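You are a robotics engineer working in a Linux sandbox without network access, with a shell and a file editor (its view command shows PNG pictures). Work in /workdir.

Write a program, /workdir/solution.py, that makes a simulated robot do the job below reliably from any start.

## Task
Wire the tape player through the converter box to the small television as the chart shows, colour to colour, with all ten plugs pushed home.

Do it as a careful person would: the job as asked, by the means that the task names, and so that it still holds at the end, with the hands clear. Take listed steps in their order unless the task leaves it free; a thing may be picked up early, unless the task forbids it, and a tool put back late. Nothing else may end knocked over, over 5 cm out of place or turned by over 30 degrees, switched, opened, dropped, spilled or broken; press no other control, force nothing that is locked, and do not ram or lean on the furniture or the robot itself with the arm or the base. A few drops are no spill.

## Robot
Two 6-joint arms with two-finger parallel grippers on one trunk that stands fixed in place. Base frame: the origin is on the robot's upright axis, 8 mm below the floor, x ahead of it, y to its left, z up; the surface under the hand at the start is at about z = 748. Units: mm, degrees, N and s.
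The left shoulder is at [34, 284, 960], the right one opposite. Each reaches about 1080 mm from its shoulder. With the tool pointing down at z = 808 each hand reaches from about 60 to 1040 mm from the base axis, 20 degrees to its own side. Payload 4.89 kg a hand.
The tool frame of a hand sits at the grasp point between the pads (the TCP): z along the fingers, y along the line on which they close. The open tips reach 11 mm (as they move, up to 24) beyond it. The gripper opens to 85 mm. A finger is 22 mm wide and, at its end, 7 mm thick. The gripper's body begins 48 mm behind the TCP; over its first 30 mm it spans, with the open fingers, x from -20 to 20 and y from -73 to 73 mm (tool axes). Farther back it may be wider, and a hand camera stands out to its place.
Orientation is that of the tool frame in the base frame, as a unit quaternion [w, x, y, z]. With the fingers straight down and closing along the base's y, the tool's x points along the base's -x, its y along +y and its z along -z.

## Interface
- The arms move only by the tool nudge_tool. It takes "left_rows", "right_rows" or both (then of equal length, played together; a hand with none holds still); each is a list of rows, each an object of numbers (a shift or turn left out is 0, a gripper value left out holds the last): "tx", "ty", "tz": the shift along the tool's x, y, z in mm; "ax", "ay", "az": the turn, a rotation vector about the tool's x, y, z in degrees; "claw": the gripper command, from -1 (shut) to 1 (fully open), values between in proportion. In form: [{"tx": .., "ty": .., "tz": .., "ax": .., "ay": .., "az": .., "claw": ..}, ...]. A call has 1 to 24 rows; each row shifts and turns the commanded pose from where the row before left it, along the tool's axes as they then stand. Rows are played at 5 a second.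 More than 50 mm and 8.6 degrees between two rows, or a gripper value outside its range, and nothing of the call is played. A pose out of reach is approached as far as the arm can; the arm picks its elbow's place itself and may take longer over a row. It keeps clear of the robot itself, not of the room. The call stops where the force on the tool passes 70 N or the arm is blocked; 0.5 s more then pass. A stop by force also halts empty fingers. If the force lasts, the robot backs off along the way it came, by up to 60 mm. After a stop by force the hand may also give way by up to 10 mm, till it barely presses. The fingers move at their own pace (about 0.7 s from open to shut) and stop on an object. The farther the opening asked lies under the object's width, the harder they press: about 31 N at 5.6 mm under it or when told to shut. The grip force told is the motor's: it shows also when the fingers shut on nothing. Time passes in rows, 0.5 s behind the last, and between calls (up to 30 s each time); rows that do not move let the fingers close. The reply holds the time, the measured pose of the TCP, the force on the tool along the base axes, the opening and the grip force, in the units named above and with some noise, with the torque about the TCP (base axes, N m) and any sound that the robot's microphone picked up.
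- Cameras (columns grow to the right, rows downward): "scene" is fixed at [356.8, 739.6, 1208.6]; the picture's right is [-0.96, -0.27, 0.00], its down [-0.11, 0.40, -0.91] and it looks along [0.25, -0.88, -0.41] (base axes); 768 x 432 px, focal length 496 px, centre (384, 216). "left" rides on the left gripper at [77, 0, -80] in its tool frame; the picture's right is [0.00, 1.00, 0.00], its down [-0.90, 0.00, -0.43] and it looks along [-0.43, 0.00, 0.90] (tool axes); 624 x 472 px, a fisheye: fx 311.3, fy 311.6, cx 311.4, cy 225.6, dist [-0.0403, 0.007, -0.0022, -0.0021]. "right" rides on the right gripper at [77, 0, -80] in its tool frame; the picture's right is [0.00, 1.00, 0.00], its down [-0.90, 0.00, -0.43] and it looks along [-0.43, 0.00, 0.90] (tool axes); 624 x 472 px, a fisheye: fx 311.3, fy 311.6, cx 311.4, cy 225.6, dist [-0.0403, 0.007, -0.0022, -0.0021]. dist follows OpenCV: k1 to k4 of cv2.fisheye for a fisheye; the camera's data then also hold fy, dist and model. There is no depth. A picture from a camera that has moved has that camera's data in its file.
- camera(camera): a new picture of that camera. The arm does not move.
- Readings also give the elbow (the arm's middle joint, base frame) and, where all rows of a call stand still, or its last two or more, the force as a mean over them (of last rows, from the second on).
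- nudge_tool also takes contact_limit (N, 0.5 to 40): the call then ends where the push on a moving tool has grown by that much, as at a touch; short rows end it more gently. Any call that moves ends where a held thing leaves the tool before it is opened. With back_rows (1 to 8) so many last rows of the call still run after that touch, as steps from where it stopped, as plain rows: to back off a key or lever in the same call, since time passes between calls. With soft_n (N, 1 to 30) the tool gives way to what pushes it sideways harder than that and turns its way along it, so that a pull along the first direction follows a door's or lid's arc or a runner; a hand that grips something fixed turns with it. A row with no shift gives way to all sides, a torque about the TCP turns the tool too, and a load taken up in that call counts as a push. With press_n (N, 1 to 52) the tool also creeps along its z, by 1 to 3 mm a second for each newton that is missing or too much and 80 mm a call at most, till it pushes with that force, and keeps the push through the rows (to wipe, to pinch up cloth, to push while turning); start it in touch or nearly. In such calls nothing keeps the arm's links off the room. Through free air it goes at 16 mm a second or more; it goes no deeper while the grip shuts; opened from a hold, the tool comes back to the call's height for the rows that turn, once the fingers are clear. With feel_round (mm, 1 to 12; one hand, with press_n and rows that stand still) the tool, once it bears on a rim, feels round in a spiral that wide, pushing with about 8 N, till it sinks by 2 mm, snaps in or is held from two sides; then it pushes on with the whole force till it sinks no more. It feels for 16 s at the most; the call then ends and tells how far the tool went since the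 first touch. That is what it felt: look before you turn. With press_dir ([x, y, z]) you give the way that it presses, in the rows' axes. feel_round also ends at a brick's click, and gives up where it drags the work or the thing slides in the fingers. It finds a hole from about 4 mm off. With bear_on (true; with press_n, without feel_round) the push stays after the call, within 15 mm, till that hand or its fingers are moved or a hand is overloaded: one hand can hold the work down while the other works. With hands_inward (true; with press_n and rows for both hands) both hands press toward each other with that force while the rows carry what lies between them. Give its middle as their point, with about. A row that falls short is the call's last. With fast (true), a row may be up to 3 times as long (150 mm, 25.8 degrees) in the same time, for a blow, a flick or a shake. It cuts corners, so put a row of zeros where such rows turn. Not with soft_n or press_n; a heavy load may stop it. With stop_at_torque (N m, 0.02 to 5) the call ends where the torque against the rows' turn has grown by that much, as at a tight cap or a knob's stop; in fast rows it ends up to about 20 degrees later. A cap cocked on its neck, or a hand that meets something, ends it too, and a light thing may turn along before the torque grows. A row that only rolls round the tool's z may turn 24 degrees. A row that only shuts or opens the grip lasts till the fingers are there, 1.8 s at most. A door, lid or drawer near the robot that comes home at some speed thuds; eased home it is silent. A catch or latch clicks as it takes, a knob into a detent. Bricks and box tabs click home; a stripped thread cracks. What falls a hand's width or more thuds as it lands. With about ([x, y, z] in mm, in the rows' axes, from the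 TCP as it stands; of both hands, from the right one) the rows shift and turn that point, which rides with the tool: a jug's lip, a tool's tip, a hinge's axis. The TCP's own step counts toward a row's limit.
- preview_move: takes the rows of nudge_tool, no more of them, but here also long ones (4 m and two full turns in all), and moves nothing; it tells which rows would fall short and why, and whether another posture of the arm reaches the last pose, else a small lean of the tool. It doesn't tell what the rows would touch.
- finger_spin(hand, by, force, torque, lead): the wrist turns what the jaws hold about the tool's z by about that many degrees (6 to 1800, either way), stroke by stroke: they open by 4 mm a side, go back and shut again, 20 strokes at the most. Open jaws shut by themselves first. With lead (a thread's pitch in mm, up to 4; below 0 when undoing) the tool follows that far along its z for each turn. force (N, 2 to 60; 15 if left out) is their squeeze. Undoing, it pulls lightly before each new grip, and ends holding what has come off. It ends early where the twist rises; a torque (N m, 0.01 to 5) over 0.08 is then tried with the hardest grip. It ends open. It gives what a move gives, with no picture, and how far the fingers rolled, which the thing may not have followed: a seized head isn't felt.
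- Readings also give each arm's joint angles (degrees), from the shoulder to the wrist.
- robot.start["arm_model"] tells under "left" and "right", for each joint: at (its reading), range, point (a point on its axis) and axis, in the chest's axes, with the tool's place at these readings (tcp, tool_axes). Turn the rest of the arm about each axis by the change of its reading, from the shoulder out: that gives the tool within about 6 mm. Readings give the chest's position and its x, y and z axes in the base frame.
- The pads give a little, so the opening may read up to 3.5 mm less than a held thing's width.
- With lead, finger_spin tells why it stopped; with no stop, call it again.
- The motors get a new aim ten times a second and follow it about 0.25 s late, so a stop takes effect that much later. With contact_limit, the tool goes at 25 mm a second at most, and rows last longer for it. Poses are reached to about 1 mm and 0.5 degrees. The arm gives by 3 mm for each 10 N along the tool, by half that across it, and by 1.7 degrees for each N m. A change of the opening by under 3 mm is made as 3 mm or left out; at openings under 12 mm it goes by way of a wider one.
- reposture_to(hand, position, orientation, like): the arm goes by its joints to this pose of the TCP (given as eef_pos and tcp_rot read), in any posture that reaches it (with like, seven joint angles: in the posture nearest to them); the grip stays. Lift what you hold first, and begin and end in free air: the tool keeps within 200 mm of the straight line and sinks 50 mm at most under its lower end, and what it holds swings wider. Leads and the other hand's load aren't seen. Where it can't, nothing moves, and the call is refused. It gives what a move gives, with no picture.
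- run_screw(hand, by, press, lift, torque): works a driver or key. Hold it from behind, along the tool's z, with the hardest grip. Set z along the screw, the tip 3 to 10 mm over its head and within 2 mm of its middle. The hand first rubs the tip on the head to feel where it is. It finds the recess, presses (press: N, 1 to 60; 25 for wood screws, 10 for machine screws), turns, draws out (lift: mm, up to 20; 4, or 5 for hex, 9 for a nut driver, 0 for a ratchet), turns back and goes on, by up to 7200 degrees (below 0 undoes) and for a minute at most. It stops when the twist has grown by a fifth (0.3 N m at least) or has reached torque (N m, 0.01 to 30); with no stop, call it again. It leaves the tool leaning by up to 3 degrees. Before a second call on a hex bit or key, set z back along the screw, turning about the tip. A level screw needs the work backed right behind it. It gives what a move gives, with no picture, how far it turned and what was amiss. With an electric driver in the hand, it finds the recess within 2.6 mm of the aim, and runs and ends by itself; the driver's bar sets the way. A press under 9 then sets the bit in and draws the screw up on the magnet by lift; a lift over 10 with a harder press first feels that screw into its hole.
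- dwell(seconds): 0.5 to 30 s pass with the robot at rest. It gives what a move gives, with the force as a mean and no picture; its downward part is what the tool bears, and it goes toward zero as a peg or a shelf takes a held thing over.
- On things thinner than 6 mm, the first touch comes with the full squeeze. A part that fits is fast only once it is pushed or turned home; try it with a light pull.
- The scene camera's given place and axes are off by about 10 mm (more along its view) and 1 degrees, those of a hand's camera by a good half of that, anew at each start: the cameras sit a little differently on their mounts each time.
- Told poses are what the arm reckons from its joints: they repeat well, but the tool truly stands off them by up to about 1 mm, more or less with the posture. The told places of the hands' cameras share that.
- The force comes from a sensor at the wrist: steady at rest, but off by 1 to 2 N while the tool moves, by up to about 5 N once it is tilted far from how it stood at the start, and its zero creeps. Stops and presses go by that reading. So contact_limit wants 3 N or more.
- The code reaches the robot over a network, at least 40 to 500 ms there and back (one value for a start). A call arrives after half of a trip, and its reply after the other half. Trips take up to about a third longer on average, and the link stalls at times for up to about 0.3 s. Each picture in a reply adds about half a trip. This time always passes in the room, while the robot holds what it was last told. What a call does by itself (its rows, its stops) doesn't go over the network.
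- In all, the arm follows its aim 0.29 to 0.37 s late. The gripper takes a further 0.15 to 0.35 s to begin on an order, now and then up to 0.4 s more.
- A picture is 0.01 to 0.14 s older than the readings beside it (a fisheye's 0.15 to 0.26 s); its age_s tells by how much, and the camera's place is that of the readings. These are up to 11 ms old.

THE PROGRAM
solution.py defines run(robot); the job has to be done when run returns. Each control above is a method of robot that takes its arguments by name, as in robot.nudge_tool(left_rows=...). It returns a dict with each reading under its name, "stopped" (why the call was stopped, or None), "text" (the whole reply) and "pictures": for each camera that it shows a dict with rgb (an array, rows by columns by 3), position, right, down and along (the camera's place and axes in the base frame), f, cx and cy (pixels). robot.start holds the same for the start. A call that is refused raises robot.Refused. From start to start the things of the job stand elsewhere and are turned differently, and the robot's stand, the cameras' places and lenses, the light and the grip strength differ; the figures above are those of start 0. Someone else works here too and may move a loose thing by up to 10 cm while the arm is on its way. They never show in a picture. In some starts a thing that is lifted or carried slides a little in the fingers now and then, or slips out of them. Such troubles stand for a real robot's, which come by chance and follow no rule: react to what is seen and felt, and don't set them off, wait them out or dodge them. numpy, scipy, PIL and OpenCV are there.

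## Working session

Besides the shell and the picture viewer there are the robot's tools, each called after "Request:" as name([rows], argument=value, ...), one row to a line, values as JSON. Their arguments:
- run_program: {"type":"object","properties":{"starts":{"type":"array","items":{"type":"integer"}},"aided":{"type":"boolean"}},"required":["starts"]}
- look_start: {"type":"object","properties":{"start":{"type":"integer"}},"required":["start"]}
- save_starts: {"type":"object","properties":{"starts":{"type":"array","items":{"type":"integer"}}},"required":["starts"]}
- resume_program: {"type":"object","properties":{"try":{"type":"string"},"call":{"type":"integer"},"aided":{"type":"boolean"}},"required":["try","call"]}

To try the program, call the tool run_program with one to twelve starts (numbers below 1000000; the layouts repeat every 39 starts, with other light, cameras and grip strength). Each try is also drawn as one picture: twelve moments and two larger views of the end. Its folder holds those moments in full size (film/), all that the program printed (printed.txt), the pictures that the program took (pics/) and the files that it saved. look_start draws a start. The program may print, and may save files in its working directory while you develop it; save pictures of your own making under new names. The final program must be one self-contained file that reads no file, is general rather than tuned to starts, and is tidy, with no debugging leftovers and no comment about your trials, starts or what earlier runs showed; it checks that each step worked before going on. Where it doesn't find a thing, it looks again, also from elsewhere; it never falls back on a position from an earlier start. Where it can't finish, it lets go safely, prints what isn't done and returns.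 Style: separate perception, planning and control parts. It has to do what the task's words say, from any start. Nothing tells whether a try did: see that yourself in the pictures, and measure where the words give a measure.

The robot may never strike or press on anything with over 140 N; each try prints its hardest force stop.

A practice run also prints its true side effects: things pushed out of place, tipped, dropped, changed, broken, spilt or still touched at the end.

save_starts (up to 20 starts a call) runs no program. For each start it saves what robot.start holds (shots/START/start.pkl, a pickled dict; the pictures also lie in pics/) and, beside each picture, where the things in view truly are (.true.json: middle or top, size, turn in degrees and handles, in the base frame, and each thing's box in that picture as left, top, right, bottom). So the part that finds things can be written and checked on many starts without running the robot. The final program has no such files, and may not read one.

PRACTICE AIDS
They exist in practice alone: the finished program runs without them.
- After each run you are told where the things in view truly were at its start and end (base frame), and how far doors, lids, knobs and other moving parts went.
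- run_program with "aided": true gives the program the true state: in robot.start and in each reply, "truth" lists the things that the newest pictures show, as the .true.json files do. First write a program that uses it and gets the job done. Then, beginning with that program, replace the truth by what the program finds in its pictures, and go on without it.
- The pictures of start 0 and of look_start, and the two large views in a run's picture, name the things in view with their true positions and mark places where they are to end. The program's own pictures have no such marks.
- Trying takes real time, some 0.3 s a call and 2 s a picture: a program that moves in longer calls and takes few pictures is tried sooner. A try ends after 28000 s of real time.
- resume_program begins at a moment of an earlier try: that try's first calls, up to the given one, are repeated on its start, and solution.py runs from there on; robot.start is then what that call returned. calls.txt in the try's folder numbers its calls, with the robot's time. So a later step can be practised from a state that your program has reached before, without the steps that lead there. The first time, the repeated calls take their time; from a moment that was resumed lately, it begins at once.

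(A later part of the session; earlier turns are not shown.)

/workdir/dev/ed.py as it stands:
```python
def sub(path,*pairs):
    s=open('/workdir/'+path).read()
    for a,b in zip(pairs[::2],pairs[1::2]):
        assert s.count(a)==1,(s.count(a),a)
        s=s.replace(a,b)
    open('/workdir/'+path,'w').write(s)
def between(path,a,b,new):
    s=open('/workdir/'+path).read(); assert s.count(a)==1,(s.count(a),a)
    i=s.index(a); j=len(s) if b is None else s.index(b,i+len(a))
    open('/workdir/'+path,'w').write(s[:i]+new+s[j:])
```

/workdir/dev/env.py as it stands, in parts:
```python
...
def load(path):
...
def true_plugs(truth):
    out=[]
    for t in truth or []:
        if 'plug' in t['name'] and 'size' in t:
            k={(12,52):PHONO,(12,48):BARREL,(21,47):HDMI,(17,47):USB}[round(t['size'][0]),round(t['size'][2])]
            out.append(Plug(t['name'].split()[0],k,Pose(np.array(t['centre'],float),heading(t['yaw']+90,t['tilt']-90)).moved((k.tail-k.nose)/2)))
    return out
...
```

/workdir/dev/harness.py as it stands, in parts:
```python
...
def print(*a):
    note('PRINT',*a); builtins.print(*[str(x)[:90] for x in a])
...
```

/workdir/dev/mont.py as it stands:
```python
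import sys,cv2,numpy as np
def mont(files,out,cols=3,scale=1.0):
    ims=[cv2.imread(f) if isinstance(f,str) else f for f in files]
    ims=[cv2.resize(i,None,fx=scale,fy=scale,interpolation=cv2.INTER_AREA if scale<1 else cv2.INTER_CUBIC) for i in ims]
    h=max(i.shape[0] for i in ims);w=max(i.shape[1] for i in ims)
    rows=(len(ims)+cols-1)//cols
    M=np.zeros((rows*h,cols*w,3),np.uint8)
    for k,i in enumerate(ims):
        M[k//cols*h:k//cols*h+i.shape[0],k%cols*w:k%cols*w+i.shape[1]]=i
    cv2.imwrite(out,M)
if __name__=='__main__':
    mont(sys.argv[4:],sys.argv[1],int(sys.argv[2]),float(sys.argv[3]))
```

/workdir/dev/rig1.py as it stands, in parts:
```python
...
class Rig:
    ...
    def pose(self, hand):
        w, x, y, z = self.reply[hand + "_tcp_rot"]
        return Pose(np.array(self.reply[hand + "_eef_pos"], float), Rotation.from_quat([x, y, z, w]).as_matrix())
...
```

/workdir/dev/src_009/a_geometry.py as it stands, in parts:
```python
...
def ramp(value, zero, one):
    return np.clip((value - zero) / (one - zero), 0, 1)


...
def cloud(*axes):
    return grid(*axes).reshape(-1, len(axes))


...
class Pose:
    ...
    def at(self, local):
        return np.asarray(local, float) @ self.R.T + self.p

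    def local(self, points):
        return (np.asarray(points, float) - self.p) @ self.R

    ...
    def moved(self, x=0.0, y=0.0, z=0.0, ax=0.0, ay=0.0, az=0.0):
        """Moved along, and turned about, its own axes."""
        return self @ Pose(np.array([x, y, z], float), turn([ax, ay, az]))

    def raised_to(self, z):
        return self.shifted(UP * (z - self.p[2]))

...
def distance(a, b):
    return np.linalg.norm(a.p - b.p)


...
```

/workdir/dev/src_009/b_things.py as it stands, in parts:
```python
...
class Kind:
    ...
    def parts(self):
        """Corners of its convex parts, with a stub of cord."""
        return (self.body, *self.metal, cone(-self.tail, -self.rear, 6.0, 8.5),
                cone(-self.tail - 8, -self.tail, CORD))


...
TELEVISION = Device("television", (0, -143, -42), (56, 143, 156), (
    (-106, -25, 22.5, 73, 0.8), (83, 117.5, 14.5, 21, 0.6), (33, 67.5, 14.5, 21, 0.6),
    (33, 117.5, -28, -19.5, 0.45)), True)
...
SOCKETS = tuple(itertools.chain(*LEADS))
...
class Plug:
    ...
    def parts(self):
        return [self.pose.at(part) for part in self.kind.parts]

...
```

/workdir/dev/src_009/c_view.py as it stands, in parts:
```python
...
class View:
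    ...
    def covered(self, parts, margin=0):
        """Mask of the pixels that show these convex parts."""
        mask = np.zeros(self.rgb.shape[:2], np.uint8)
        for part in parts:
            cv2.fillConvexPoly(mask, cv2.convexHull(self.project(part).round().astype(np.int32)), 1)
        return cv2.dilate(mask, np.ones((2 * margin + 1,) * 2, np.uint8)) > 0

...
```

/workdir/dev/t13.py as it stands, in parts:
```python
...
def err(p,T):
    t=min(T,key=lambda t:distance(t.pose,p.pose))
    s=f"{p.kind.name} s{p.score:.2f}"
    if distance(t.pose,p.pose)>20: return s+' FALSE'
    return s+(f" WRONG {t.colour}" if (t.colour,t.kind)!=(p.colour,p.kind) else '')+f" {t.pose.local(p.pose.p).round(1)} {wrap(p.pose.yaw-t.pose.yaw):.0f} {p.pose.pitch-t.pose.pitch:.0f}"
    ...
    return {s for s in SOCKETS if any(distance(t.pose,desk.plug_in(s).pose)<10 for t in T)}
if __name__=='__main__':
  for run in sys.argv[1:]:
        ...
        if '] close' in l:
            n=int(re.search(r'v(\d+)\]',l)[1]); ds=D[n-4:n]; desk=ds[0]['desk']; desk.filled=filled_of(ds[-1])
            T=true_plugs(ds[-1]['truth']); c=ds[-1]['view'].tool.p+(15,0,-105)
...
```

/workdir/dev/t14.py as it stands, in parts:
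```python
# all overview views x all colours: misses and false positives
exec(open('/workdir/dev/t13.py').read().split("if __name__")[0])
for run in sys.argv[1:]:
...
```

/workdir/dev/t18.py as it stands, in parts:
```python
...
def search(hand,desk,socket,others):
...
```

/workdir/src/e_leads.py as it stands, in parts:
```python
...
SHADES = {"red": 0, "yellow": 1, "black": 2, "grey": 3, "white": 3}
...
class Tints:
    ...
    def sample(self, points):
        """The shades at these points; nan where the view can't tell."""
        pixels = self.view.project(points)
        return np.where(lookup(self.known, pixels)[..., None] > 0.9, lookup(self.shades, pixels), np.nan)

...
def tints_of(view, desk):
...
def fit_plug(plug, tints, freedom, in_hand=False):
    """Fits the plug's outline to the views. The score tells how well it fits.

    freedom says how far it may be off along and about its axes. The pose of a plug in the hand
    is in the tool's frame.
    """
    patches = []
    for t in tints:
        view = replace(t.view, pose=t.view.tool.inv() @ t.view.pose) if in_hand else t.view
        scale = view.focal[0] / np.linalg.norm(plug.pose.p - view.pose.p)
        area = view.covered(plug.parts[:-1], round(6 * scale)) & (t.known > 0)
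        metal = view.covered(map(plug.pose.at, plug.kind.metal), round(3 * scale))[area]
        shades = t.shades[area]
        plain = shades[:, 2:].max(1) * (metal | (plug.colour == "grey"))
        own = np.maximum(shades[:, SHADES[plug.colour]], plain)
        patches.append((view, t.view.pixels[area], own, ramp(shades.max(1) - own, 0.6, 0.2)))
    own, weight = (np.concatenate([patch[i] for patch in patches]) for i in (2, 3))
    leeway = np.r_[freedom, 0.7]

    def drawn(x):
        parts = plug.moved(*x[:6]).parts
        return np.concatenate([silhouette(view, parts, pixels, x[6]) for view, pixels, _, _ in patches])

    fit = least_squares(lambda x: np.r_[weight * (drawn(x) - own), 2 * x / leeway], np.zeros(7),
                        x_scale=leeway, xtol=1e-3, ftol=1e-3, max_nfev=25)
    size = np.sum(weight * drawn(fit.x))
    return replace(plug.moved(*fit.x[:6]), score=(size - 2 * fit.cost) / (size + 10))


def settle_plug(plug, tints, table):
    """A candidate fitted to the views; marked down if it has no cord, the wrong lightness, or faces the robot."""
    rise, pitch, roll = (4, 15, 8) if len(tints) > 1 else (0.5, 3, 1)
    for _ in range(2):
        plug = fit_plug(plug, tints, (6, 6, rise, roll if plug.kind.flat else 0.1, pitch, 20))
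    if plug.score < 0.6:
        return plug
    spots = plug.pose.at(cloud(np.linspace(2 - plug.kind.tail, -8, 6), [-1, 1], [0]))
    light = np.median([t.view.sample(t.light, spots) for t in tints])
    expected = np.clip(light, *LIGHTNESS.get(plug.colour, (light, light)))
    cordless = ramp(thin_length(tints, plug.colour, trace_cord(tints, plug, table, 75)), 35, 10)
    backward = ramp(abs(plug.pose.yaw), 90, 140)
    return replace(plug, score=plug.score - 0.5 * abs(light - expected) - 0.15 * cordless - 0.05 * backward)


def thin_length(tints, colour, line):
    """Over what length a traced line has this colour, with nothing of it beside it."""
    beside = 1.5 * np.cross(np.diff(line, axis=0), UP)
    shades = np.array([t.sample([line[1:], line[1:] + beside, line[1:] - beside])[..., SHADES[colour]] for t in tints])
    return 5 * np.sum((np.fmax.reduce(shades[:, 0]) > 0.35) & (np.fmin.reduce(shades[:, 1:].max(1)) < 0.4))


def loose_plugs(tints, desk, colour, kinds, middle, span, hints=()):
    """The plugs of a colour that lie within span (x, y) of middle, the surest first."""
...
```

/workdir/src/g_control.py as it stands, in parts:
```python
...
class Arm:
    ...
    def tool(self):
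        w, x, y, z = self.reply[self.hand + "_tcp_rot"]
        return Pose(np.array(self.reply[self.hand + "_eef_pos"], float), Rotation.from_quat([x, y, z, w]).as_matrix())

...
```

View /workdir/dev/m.png

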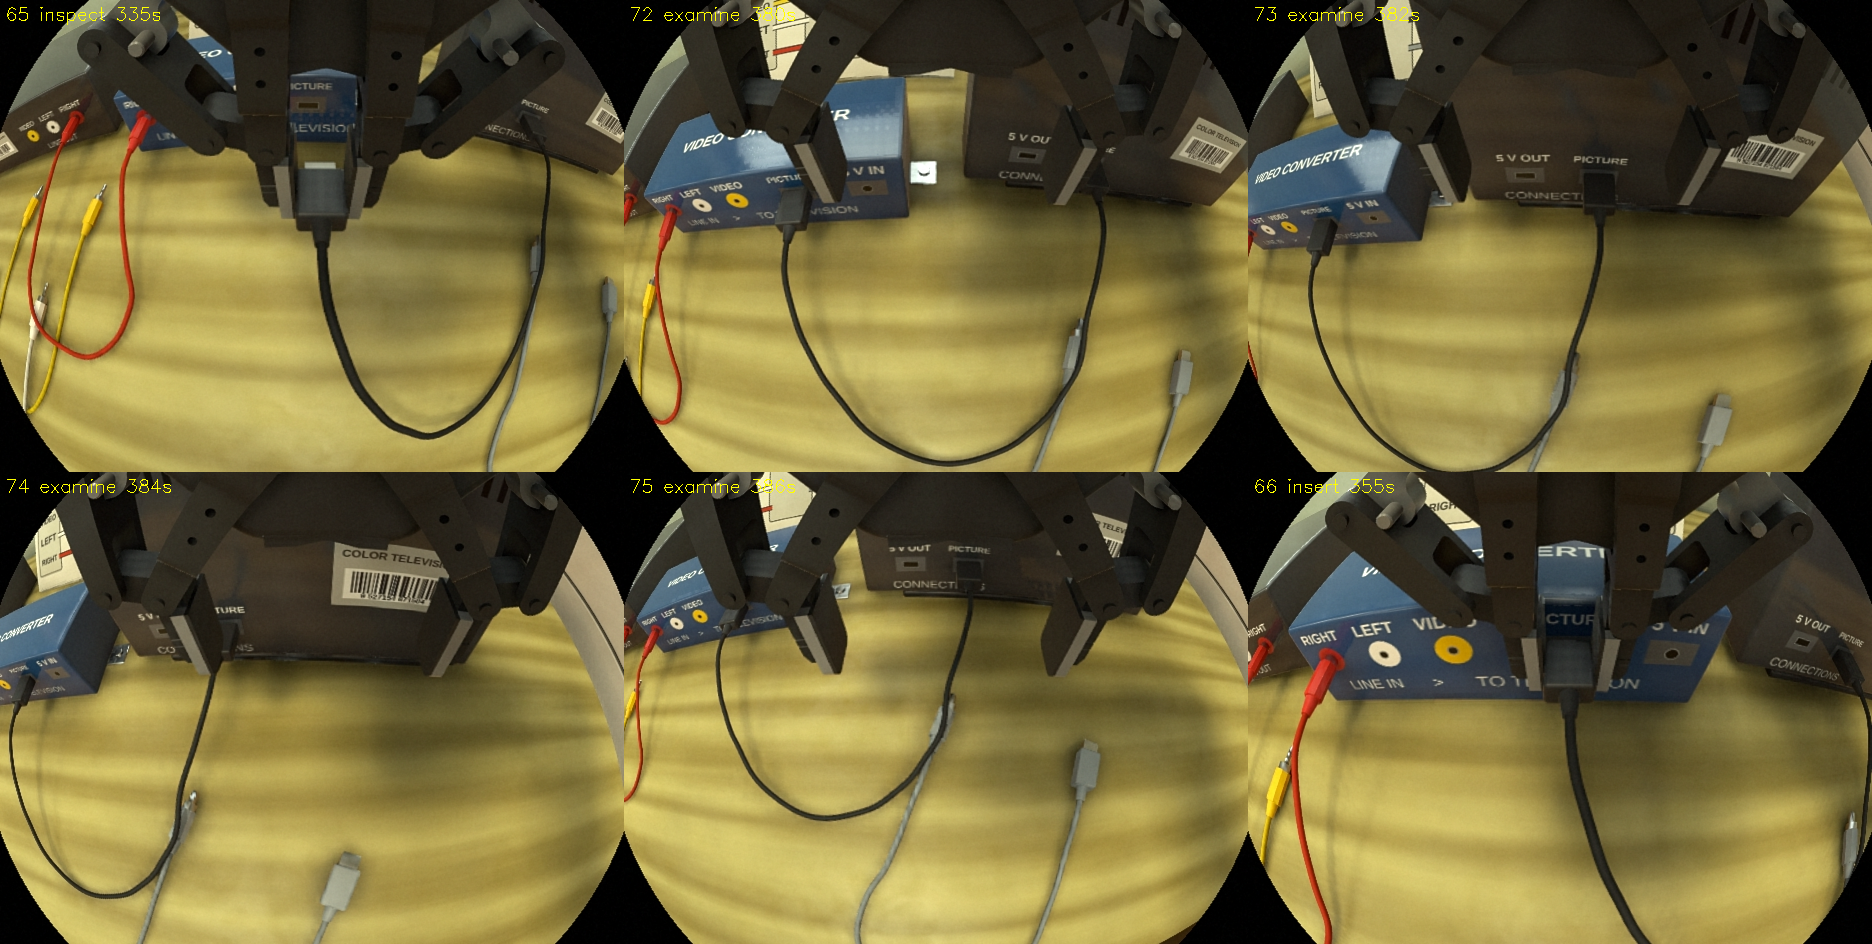

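```bash
cd /workdir && cat dev/push.py; f(){ grep -v "SHORT" runs/$1/log.txt | sed 's/  */ /g; s/\[ /[/g; s/ \]/]/g; s/the force on the tool changed by as much as was[^[]*/contact /' | awk -F'[][s]' "\$2>$2 && \$2<$3" | cut -c1-150; }; f 013_start37 118 290 | grep -v "cmd 2.5"; W=150 dev/lg 013_start24 "=====|mouth|find|push|desk" | grep -v "err\[" | cut -c1-70 | head -50
```

```text
import sys,re
only='all' not in sys.argv
for run in [a for a in sys.argv[1:] if a!='all']:
    cur=[];name=''
    for l in open(f'/workdir/runs/{run}/log.txt'):
        if '=====' in l: name=l.split('=====')[1].replace(' plug in the','').strip()
        if '  cmd ' in l:
            a=re.findall(r'-?\d+\.\d*',l.split('cmd')[1]); a=list(map(float,a)); cur.append(f"{a[1]:.1f}:{-a[4]:.0f}"+('*' if 'snap' in l else '')); last=a
        if '] push ' in l:
            if not only or 'home' not in l: print(run[9:],l.split(']')[0][1:],name,re.sub(r' +',' ',l.split('push')[1].strip()),'| yz',last[2:4],'F',last[5:7],'\n     ',' '.join(cur))
            cur=[]
[119s v28] cmd 1.4 [13.6 -0.8 0.8] [-18.3 -1.3 0.7] 
[120s v28] cmd 1.4 [15.7 -1.5 0.9] [-17.5 -1.9 0.3] 
[121s v28] cmd 1.4 [17.8 -2.3 1.] [-16.7 -1.7 0.8] 
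[122s v28] eased [17.8 -2.3 1.] [-2.6 -0.7 -0.6]
[122s v29] push 0 0 yielding 17.8 TRUE [-1.7 0.4 0.1] pitch 0 nose [-1.7 0.2 0.1]
[131s v31] mouth 0.86 None 1.2
[136s v33] confirm red plug in the player empty False 0.98 [-3.8 0.9 0.3] phono [890 187 787] y4 p0 s0.00 err[4.5 -1.2 -1.] 2 1
[153s v33] STOP stopped in row 9 (right hand): contact [0.9 0.9 0.1]
[156s v33] braced [0.42 0.67 -0.62] [-0.98 -0.58 -18.17] [-3.48 -0.11 33.75]
[169s v33] cmd 1.4 [12.3 -0.8 -0.8] [-13.8 0.8 0.9] 
[170s v33] cmd 1.4 [13.5 -0.8 -1.] [-13.9 -0.7 0.1] 
[172s v33] cmd 1.4 [15.2 -0.8 -1.2] [-12.8 -0.5 0.4] 
[173s v33] cmd 1.4 [15.9 -0.9 -1.4] [-15. 0.3 0.3] 
[174s v33] cmd 1.4 [18. -0.6 -0.9] [-13.6 -0. -0.1] 
[175s v33] eased [18. -0.4 -1.1] [0.3 -1.8 1.1]
[175s v34] push behind yielding 18.0 12.0 phono [890 187 787] y4 p0 s0.00 err[4.5 -0.3 -0.] -0 0
[188s v34] PRINT red lead: the red plug in the player isn't home
[192s v36] mouth 0.86 None 0.0
[197s v38] confirm red plug in the player empty False 0.98 [-3.6 -0.1 -0.1] phono [890 187 787] y4 p0 s0.00 err[4.6 -0.2 -0.] -0 0
[214s v38] STOP stopped in row 9 (right hand): contact [0.8 1.2 0.3]
[217s v38] braced [0.42 0.67 -0.62] [-1.66 -0.09 -17.97] [-6.82 -1.99 33.74]
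[226s v38] STOP stopped in row 1 (left hand): the held thing left the tool; the commanded pose is now the measured one [-3.3 0. -1.3]
[238s v38] PRINT red lead: stopped in row 1 (left hand): the held thing left the tool; the commanded pose is now the measured one
[241s v40] mouth 0.86 None 0.0
[246s v42] confirm red plug in the player empty False 0.98 [-4. -0.5 -0.5] phono [890 187 787] y4 p0 s0.00 err[4.8 -0. -0.] 0 -2
[263s v42] STOP stopped in row 9 (right hand): contact [1.2 1.4 0.1]
[266s v42] braced [0.42 0.67 -0.62] [-1.27 -0.26 -18.07] [-5.3 -1.36 33.76]
[278s v42] STOP stopped in row 1 (left hand): the held thing left the tool; the commanded pose is now the measured one [2.1 -0.3 -1.4]
[289s v42] PRINT red lead: stopped in row 1 (left hand): the held thing left the tool; the commanded pose is now the measured one
[24s v8] desk right [-5.37 2.57 1.21 0.16 -0.28 -0.03] [859.17 -30.24 
[29s v9] find television 0.84 [809.68 -355.77 787.06] -9.9
[52s v17] desk left [-4.06 -3.8 1.46 -0.05 -0.28 -0.32] [859.19 -30.65
[56s v18] ===== red plug in the player left
[61s v20] mouth 0.91 [-0.02 0.13 0.11] 0.2
[113s v29] push 0 0 yielding 17.4 TRUE [-1. -0.1 -0.2] pitch -1 nose [
[121s v31] mouth 0.86 None 1.0
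[172s v35] ===== red plug in the converter left
[176s v37] mouth 1.0 [-0.24 0.3 -0.04] 0.0
[224s v46] push 0 0 home 13.1 TRUE [0.5 -0.4 -0.8] pitch 2 nose [0.5 -
[235s v47] ===== black plug in the television right
[240s v49] mouth 0.8 [-1.09 0.49 0.14] -0.2
[297s v58] push 0 0 home 9.3 TRUE [-0.1 0. 0.6] pitch -2 nose [-0.1 0.
[313s v59] ===== black plug in the converter right
[319s v61] mouth 1.0 [-0.62 -0.27 -0.03] 0.0
[363s v70] push 0 0 home 9.7 TRUE [-0.4 -0.6 0.6] pitch -2 nose [-0.4 
[370s v71] ===== grey plug in the converter right
[375s v73] mouth 1.0 [0.16 -0.33 -0.08] 0.0
[430s v82] push 0 0 home 12.1 TRUE [-2.7 -0.7 -1.6] pitch 1 nose [-2.7
[436s v83] ===== grey plug in the television right
[441s v85] mouth 0.7 [-0.29 -0.81 -0.02] -0.0
[504s v94] push 0 0 home 9.3 TRUE [0.5 -0.8 0.3] pitch -2 nose [0.5 -0
[524s v95] ===== yellow plug in the player left
[529s v97] mouth 0.85 [0.1 -0.11 0.02] 0.1
[582s v106] push 0 0 yielding 17.4 TRUE [-1.3 0.2 -1.6] pitch -1 nose 
[590s v108] mouth 0.79 None 1.1
[644s v112] ===== yellow plug in the converter right
[650s v114] mouth 1.0 [-0.16 -0.27 0.08] 0.0
[700s v123] push 0 0 home 14.1 TRUE [0.2 -0.3 0.3] pitch -0 nose [0.2 
[719s v126] ===== white plug in the converter left
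[724s v128] mouth 1.0 [-0.21 -0.18 0.01] 0.0
[776s v137] push 0 0 home 13.7 TRUE [-0.2 -0.4 -1.2] pitch 0 nose [-0.
[783s v138] ===== white plug in the player left
[788s v140] mouth 0.77 [-0.73 0.24 0.09] 0.1
[836s v149] push 0 0 yielding 17.0 TRUE [-0.3 -0.5 -1.3] pitch -1 nose
[844s v151] mouth 0.71 None 1.3
[898s v156] mouth 0.7 None 0.1
[906s v160] mouth 0.7 None -0.1
[915s v164] mouth 0.69 None -0.1
[923s v168] mouth 1.0 None 0.0
[938s v172] mouth 1.0 None 0.0
[947s v176] mouth 1.0 None 0.0
[955s v180] mouth 1.0 None 0.0
[964s v184] mouth 1.0 None 0.0
[973s v188] mouth 0.63 None 0.1
[982s v192] mouth 0.65 None 0.2
```

```bash
cd /workdir && W=170 dev/lg 013_start9 | grep -B7 -A9 "PRINT grey"; echo; W=170 dev/lg 013_start14 | grep -B7 -A9 "PRINT white"
```

```text
[482s v85] ===== grey plug in the converter right
[487s v87] mouth 1.0 [-0.09 -0.13 0.05] 0.0
[497s v91] close ['barrel [711 -124 744] y32 p-2 s0.88 err[-1.5 -0.7 -0.1] 0 1']
[497s v91] grasp open 28 snags 0 cost 12 tilt 24 entry [12. 0. 0.] cord 29 tries 1
[511s v93] gripped 12.5 [-0.24 -0.16 0.45]
[517s v93] STOP stopped in row 2 (right hand): contact [-0.3 0.4 -0.9]
[517s v93] SHORT right [-47.22 -51.92 5.27] ["right joints allow a turn about the tool's z of", 'stopped in row 2 (right hand)']
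[525s v93] PRINT grey lead: stopped in row 2 (right hand): contact 
[545s v98] overview 340 ['barrel [712 -125 740] y30 p-1 s0.86 err[0.6 -1.4 0.2] -2 -1', 'barrel [695 -326 740] y-6 p0 s0.70 FALSE', 'barrel [707 -308 740] y1 p-0 s0.65 FA
[545s v98] ===== grey plug in the converter right
[551s v100] mouth 1.0 [-0.16 -0.41 -0.01] 0.0
[560s v104] close ['barrel [709 -125 740] y31 p0 s0.91 err[-1.1 -0.2 0.1] -1 0']
[560s v104] grasp open 28 snags 0 cost 10 tilt 20 entry [12. 0. 0.] cord 29 tries 2
[560s v104] HAUL open 14.0 snags 0 cost 2 tilt 3 entry None [-46.11 0. -4.95] by [-54.83 -35.71 0.] [1.85 0. 35.26]
[572s v106] gripped 2.9 [0.63 -0.43 -0.77]
[578s v106] STOP stopped in row 1 (right hand): contact [-0.3 0.7 0.4]
[583s v108] overview 0 ['barrel [664 -186 740] y2 p-0 s0.95 err[0.1 -0.2 -0.8] -0 1', 'barrel [698 -327 740] y-3 p0 s0.69 FALSE']

[832s v129] mouth 1.0 [-0.06 -0.06 -0.01] 0.0
[843s v133] close ['phono [607 84 740] y-19 p-4 s0.92 err[-1. -0.1 -0.2] 1 -0']
[843s v133] grasp open 22 snags 30 cost 51 tilt nan entry [-0. -12. 0.] cord 28 tries 1
[856s v134] STOP stopped in row 1 (right hand): contact [3.9 0.3 1.8]
[862s v135] gripped 13.2 [-2.25 -0.04 -4.88]
[869s v135] STOP stopped in row 2 (right hand): contact [5.5 2. -1.3]
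[869s v135] SHORT right [6.03 -73.19 0.71] ["right joints allow a turn about the tool's z of", 'stopped in row 2 (right hand)']
[879s v135] PRINT white lead: stopped in row 2 (right hand): contact 
[887s v136] overview 0 ['phono [579 215 740] y17 p-1 s0.95 err[-0.3 -0.2 0.1] 1 -1', 'phono [603 79 740] y5 p-1 s0.89 err[0.1 -0.6 -3.] 1 1', 'phono [674 -219 740] y-15 p
[892s v136] ===== white plug in the converter right
[899s v138] mouth 1.0 [0.43 -0.3 0.04] 0.0
[909s v142] close ['phono [603 79 743] y5 p-3 s0.94 err[-0.3 -0.4 0.3] 1 -1']
[909s v142] grasp open 18 snags 57 cost 81 tilt 29 entry [15. 25.98 0.] cord 27 tries 2
[909s v142] HAUL open 20.0 snags 0 cost 2 tilt 3 entry None [-56.05 0.97 -12.35] by [51.05 -38.61 0.] [0.48 0. 9.11]
[922s v144] gripped 2.4 [-0.23 0.08 -0.13]
[941s v146] overview 0 ['phono [653 34 740] y-4 p-1 s0.95 err[-1.4 0.2 -0.1] 1 1', 'phono [579 215 740] y20 p-0 s0.94 err[-1.1 0.9 0.1] -0 -0', 'phono [668 -217 740] y-16
[945s v146] ===== white plug in the converter right
```

```bash
cd /workdir && cat > dev/t19.py <<'E'
exec(open('/workdir/dev/env.py').read())
for run in sys.argv[1:]:
    D=load('runs/'+run); G=[];B=[];W=[];GG=[]
    for d in D[:100]:
        if d['tag']!='examine': continue
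        t=tints_of(d['view'],d['desk']);v=t.view
        for p in true_plugs(d['truth']):
            if distance(p.pose,v.pose)>260 or p.pose.p[2]>d['desk'].table+15: continue
            a=v.covered(p.parts[:1],0)&(t.known>0)
            if p.colour=='grey': G+=list(t.light[a&(t.shades[...,2]>0.5)]);GG+=list(t.light[a])
            if p.colour=='black':
                a=v.covered(p.parts[-2:],1)&(t.known>0);B+=list(t.light[a&(t.shades[...,2]>0.5)])
    pc=lambda x:np.percentile(x or [0],[5,25,50,75,95]).round(2)
    print(run,'grey-as-black %.2f'%(len(G)/max(len(GG),1)),pc(G),'black cord',pc(B))
E
python dev/t19.py 013_start{20,0,7,9,14,19,23,24,28,29,37,38} 009_start{3,17,26,32}; python dev/push.py 013_start24 all | grep -A1 behind | cut -c1-220
```

```text
013_start20 grey-as-black 0.32 [-1.38 -1.15 -0.63 -0.46 -0.32] black cord [-1.43 -1.21 -1.05 -0.87 -0.66]
013_start0 grey-as-black 0.05 [-0.72 -0.59 -0.54 -0.47 -0.38] black cord [-1.41 -1.12 -0.93 -0.76 -0.6 ]
013_start7 grey-as-black 0.09 [-0.74 -0.52 -0.42 -0.34 -0.26] black cord [-1.38 -1.13 -0.94 -0.75 -0.54]
013_start9 grey-as-black 0.09 [-1.01 -0.64 -0.51 -0.43 -0.34] black cord [-1.36 -1.13 -0.96 -0.78 -0.59]
013_start14 grey-as-black 0.14 [-1.09 -0.7  -0.44 -0.28 -0.16] black cord [-1.49 -1.18 -0.98 -0.8  -0.55]
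013_start19 grey-as-black 0.15 [-0.85 -0.66 -0.52 -0.38 -0.28] black cord [-1.38 -1.17 -1.   -0.81 -0.62]
013_start23 grey-as-black 0.08 [-0.75 -0.57 -0.48 -0.38 -0.27] black cord [-1.34 -1.09 -0.91 -0.73 -0.51]
013_start24 grey-as-black 0.04 [-0.83 -0.58 -0.47 -0.41 -0.35] black cord [-1.37 -1.14 -0.97 -0.82 -0.63]
013_start28 grey-as-black 0.16 [-0.59 -0.44 -0.34 -0.25 -0.16] black cord [-1.35 -1.12 -0.96 -0.8  -0.57]
013_start29 grey-as-black 0.10 [-0.81 -0.55 -0.43 -0.35 -0.22] black cord [-1.38 -1.14 -0.97 -0.77 -0.51]
013_start37 grey-as-black 0.11 [-0.71 -0.49 -0.4  -0.32 -0.25] black cord [-1.43 -1.13 -0.95 -0.8  -0.6 ]
013_start38 grey-as-black 0.12 [-1.25 -0.64 -0.56 -0.47 -0.31] black cord [-1.34 -1.12 -0.97 -0.79 -0.59]
009_start3 grey-as-black 0.08 [-0.83 -0.47 -0.34 -0.26 -0.2 ] black cord [-1.23 -1.04 -0.86 -0.73 -0.59]
009_start17 grey-as-black 0.08 [-1.17 -0.66 -0.49 -0.37 -0.3 ] black cord [-1.46 -1.11 -0.92 -0.71 -0.47]
009_start26 grey-as-black 0.10 [-0.75 -0.55 -0.48 -0.4  -0.31] black cord [-1.52 -1.23 -1.04 -0.85 -0.64]
009_start32 grey-as-black 0.07 [-0.83 -0.64 -0.55 -0.48 -0.36] black cord [-1.44 -1.17 -1.   -0.83 -0.56]
24 157s v34 red player left behind home 11.5 8.5 phono [882 107 788] y-0 p0 s0.00 err[0.6 0.9 0.8] -1 0 | yz [-0.9, 0.4] F [0.5, 0.8] 
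      0.4:0 2.2:0 5.2:1 7.4:2 9.7:2 9.7:10 9.8:14 10.6:17 11.5:16*
--
24 625s v111 yellow player left behind home 10.3 7.6 phono [889 184 788] y1 p0 s0.00 err[ 0.9 -1.1 -0.3] 1 1 | yz [0.0, -1.3] F [-0.3, -1.1] 
      -0.0:3 0.1:10 0.3:13 0.7:16 1.0:22 1.2:24 1.6:27 10.3:6*
--
24 882s v154 white player left behind home 12.9 8.5 phono [896 141 788] y2 p0 s0.00 err[ 0.4 -0.9 0.9] 0 -1 | yz [0.2, -0.3] F [0.2, 0.8] 
      0.7:0 2.5:0 5.7:1 7.9:0 9.1:4 9.4:12 9.9:14 11.4:14 12.9:14*
```

```bash
cd /workdir && cat > dev/t20.py <<'E'
# close looks for one colour: score of the fit that starts from the truth, and what loose_plugs gives
exec(open('/workdir/dev/t13.py').read().split("if __name__")[0])
col=sys.argv[1]
for run in sys.argv[2:]:
    D=load('/workdir/runs/'+run);out=[]
    for l in open(f'/workdir/runs/{run}/log.txt'):
        if '=====' in l: so=[s for s in SOCKETS if str(s) in l][0]
        if '] close' in l and so.colour==col and len(out)<3:
            n=int(re.search(r'v(\d+)\]',l)[1]); ds=D[n-4:n]; desk=ds[0]['desk']
            T=true_plugs(ds[-1]['truth']); c=ds[-1]['view'].tool.p+(15,0,-105)
            g=min([t for t in T if t.colour==so.colour],key=lambda t:np.linalg.norm(t.pose.p-c))
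            tints=[tints_of(d['view'],desk) for d in ds]
            f=loose_plugs(tints,desk,so.colour,[so.kind],g.pose.raised_to(desk.table+6).p,(70,70),[g.moved(2,1,az=4)])
            out.append(re.sub(' +',' ',str(n)+str([err(p,T) for p in f])))
    print(run[2:],*out)
E
R="013_start20 013_start9 013_start14 013_start28 013_start19 009_start17 009_start26 013_start38"
python dev/t20.py grey $R
python - <<'E'
exec(open('dev/ed.py').read())
sub('src/e_leads.py','''        plain = shades[:, 2:].max(1) * (metal | (plug.colour == "grey"))
        own = np.maximum(shades[:, SHADES[plug.colour]], plain)
''','''        own = np.maximum(shades[:, SHADES[plug.colour]], shades[:, 2:].max(1) * metal)
        if plug.colour == "grey":   # its shaded side looks dark, but never as dark as a black cord
            own = shades[:, 2:].max(1) * ramp(cv2.erode(t.light, None)[area], -1.05, -0.75)
''')
E
python dev/t20.py grey $R
```

```text
3_start20 76[] 87[] 98[]
3_start9 76['usb s0.98 [-0.3 0.1 0.6] -0 1'] 91['barrel s0.88 [-1.5 -0.7 -0.1] 0 1'] 104['barrel s0.91 [-1.1 -0.2 0.1] -1 0']
3_start14 81['barrel s0.81 [-0.6 -0.6 -0.4] -0 -2'] 93['usb s0.97 [-0.3 0.1 1. ] 0 -0']
3_start28 72['barrel s0.85 [-0.1 -0.4 0.3] 0 1'] 84['usb s0.97 [-0. 0.3 1.2] -0 0']
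3_start19 72['barrel s0.97 [-0.5 0.6 0.3] -0 1'] 84['usb s0.98 [-0.4 0.7 0.4] -0 1']
9_start17 72['usb s0.93 [ 0.2 -0.6 -0.4] 0 1'] 84['barrel s0.97 [-1.5 -0.9 0.1] -1 1']
9_start26 73['barrel s0.89 [-1.7 -0. 0.6] -0 1'] 85['usb s0.98 [-0.5 0.2 0.3] -0 -1']
3_start38 75['barrel s0.80 [-0.4 0.7 0.3] 0 -0'] 87['usb s0.98 [-0.3 0.9 0.3] 0 1']
3_start20 76['barrel s0.68 [-0. 0.2 0.5] 1 2'] 87['barrel s0.69 [0.1 0.3 0.8] 1 1'] 98['barrel s0.66 [0.1 0. 1.3] 1 2']
3_start9 76['usb s0.98 [-0.2 0.1 0.6] -0 1'] 91['barrel s0.97 [-1. -0.6 0.2] 0 0'] 104['barrel s0.97 [-1.1 -0.2 0.2] -1 0']
3_start14 81['barrel s0.97 [-0.6 -0.3 0.2] 0 1'] 93['usb s0.97 [-0.4 0.1 1.1] 0 0']
3_start28 72['barrel s0.98 [-0.4 -0.4 0.4] -0 0'] 84['usb s0.97 [-0. 0.3 1.2] -0 0']
3_start19 72['barrel s0.97 [-0.5 0.6 0.4] 0 1'] 84['usb s0.98 [-0.4 0.7 0.5] -0 1']
9_start17 72['usb s0.94 [ 0.2 -0.6 -0.4] 0 1'] 84['barrel s0.98 [-1.5 -0.9 0.2] -1 1']
9_start26 73['barrel s0.96 [-1.8 -0.2 1.1] 0 -0'] 85['usb s0.98 [-0.6 0.2 0.4] -0 -0']
3_start38 75['barrel s0.97 [-0.4 0.5 0.5] 1 -1'] 87['usb s0.99 [-0.3 0.9 0.4] 1 1']
```

```bash
cd /workdir && python - <<'E'
exec(open('dev/ed.py').read())
sub('src/e_leads.py','''    spots = plug.pose.at(cloud(np.linspace(2 - plug.kind.tail, -8, 6), [-1, 1], [0]))
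    light = np.median([t.view.sample(t.light, spots) for t in tints])
''','''    light = lightness(tints, plug)
''','''def thin_length''','''def lightness(tints, plug):
    """How light the plug is where no cord of another shade covers it."""
    spots = plug.pose.at(cloud(np.linspace(2 - plug.kind.tail, -2, 8), [-1.5, 0, 1.5], [0]))
    light = np.array([t.view.sample(t.light, spots) for t in tints])
    own = np.array([t.view.sample(t.shades, spots)[:, SHADES[plug.colour]] for t in tints])
    return np.median(light[own >= 0.7 * own.max()])


def thin_length''')
E
R="013_start20 013_start9 013_start14 013_start28 013_start19 009_start17 009_start26 013_start38"
(python dev/t20.py grey $R > dev/o1.txt & python dev/t20.py white $R 013_start{0,7,24,29} > dev/o2.txt; wait); cat dev/o1.txt dev/o2.txt | cut -c1-250
```

```text
3_start20 76['barrel s0.97 [-0. 0.2 0.5] 1 2'] 87['barrel s0.96 [0.1 0.3 0.8] 1 1'] 98['barrel s0.96 [0.1 0. 1.3] 1 2']
3_start9 76['usb s0.98 [-0.2 0.1 0.6] -0 1'] 91['barrel s0.95 [-1. -0.6 0.2] 0 0'] 104['barrel s0.97 [-1.1 -0.2 0.2] -1 0']
3_start14 81['barrel s0.97 [-0.6 -0.3 0.2] 0 1'] 93['usb s0.97 [-0.4 0.1 1.1] 0 0']
3_start28 72['barrel s0.98 [-0.4 -0.4 0.4] -0 0'] 84['usb s0.96 [-0. 0.3 1.2] -0 0']
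3_start19 72['barrel s0.97 [-0.5 0.6 0.4] 0 1'] 84['usb s0.98 [-0.4 0.7 0.5] -0 1']
9_start17 72['usb s0.94 [ 0.2 -0.6 -0.4] 0 1'] 84['barrel s0.98 [-1.5 -0.9 0.2] -1 1']
9_start26 73['barrel s0.96 [-1.8 -0.2 1.1] 0 -0'] 85['usb s0.98 [-0.6 0.2 0.4] -0 -0']
3_start38 75['barrel s0.97 [-0.4 0.5 0.5] 1 -1'] 87['usb s0.99 [-0.3 0.9 0.4] 1 1']
3_start20 196['phono s0.87 [-0.4 1.6 -0.6] 0 1'] 208['phono s0.96 [-0.9 0.6 0.1] -0 1']
3_start9 150['phono s0.97 [-0.8 -0.1 1.1] 0 -0'] 162['phono s0.98 [-1.1 0.6 -0. ] -0 -1']
3_start14 133['phono s0.92 [-0.7 -0.1 -0.1] 1 -1'] 142['phono s0.94 [-0.3 -0.4 0.4] 1 -1'] 152['phono s0.97 [-0.7 -0.1 0.4] 1 -0']
3_start28 120['phono s0.98 [-0.2 -0.2 0.2] -0 0'] 132['phono s0.97 [-1.1 -0.5 0. ] 0 -0']
3_start19 120['phono s0.96 [-1. -0.6 1.1] 0 1'] 132['phono s0.97 [-0.7 -1. 1.3] -0 1']
9_start17 127['phono s0.92 [-1.6 0.5 0.3] 0 0'] 144['phono s0.97 [-1.6 0.2 0.3] -0 0']
9_start26 141['phono s0.96 [-0.3 0.4 -1. ] 0 0'] 153['phono s0.97 [-0.1 0.2 -1.1] 0 -0']
3_start38 123['phono s0.98 [-0.1 -0.1 1.4] -0 0'] 135['phono s0.96 [-0.7 0.9 -0.3] 0 -0']
3_start0 120['phono s0.97 [-2.1 -0.6 0. ] 0 -0'] 132['phono s0.96 [-2.1 0.4 -0.3] 0 0']
3_start7 134['phono s0.97 [-1. -0.1 0.5] -0 0'] 146['phono s0.97 [-1.4 0.2 -0.1] 0 -0']
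3_start24 132['phono s0.97 [-0.9 0.1 0.8] 0 0'] 144['phono s0.97 [-0.5 -0.3 0.2] 0 0']
3_start29 126['phono s0.96 [-0.9 -0.5 1. ] 0 -0'] 138['phono s0.97 [-1.1 -0.2 0.6] 0 -0']
```

```bash
cd /workdir && W=170 dev/lg 009_start0 "find |mouth|confirm" | grep -B2 -A1 "television" | tail -24; cat > dev/t21.py <<'E'
exec(open('/workdir/dev/env.py').read())
for run in sys.argv[1:]:
    D=load('runs/'+run)
    for n,d in enumerate(D):
        if d['tag']=='confirm' and D[n-1]['tag']=='find_mouth':
            tv=[t for e in D[n-2:n+2] for t in e['truth'] if 'telev' in t['name']]
            F=d['desk'].faces[TELEVISION]
            if abs(F.local(d['view'].tool.p)[1]-125)<35:
                P=[F.local(p.pose.p).round(1) for p in true_plugs(d['truth']) if abs(F.local(p.pose.p)[1])<125]
                print(run,n,F.p.round(),round(F.yaw,1),P)
E
python dev/t21.py 009_start0 009_start17 013_start23
```

```text
[31s v9] find television 0.84 [719.42 -352.81 789.3] -3.0
[64s v20] mouth 0.91 [-0.18 0.04 0.08] 0.2
--
[1148s v198] confirm grey plug in the converter empty False 0.98 [-3.1 0.1 -1.5] barrel [719 -157 789] y-5 p0 s0.00 err[3.7 -0.1 1.2] -0 -3
[1152s v200] mouth 0.21 None 2.4
[1156s v201] find television 0.67 [748.51 -329.66 789.3] -11.2
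[1162s v203] mouth 0.59 None -0.2
[1167s v205] confirm grey plug in the television empty False 0.93 [-0.8 -0.3 1.5] usb [754 -228 789] y-11 p0 s0.00 err[0.2 0.9 -0.7] -0 0
[1172s v207] mouth 0.64 None 0.2
[1177s v209] confirm black plug in the television empty False 0.96 [0.3 -0.1 -0.2] hdmi [744 -278 789] y-11 p0 s0.00 err[0.3 -0.3 0.3] 1 -1
[1186s v211] mouth 0.72 None 0.0
--
[1452s v258] confirm grey plug in the converter empty False 0.98 [-3.1 0.1 -1.9] barrel [719 -157 789] y-5 p0 s0.00 err[3.7 -0.1 1.2] -0 -3
[1456s v260] mouth 0.27 None 9.1
[1460s v261] find television 0.71 [760.01 -329.89 789.3] -13.0
[1465s v263] mouth 0.57 None -0.3
[1470s v265] confirm grey plug in the television empty False 0.79 [-1.4 -0.6 1.3] usb [769 -229 789] y-13 p0 s0.00 err[0.8 0.8 -0.7] -0 0
[1475s v267] mouth 0.63 None 0.3
[1480s v269] confirm black plug in the television empty False 0.96 [1. -0.1 -1.1] hdmi [757 -278 789] y-13 p0 s0.00 err[-0.2 0.2 0.3] 1 -1
009_start0 203 [ 748. -329.  789.] -11.3 [array([-14.6,  50.1,  -0.3]), array([-14.2,  99.1,   0.7])]
009_start0 207 [ 748. -329.  789.] -11.2 [array([-14.3,  50.4,  -0.3]), array([-13.8,  99.4,   0.7])]
009_start0 263 [ 760. -329.  789.] -13.2 [array([-14.3,  49. ,  -0.3]), array([-14.8,  99.2,   0.7])]
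009_start0 267 [ 760. -330.  789.] -12.9 [array([-13.8,  49.8,  -0.3]), array([-14. , 100. ,   0.7])]
009_start17 197 [ 789. -327.  773.] -2.1 [array([-14.5,  50.6,  -0.2]), array([-14.4, 100.6,  -0.2])]
009_start17 201 [ 789. -328.  773.] -2.0 [array([-14.6,  51.2,  -0.2]), array([-14.4, 101.2,  -0.2])]
013_start23 92 [ 869. -408.  783.] -8.1 [array([-14.6,  50.2,   0.3]), array([-21.4,  97.8,   0.3])]
013_start23 97 [ 877. -407.  783.] -11.5 [array([-14.4,  50.6,   0.3]), array([-19.5,  95.6,  -1.7])]
013_start23 235 [ 876. -407.  783.] -11.3 [array([-14. ,  49.8,   0.3]), array([-20.5,  97.5,  -9.5])]
013_start23 359 [ 877. -407.  783.] -11.4 [array([-14.3,  49.9,   0.3]), array([-20.9,  97.6,  -9.5])]
```

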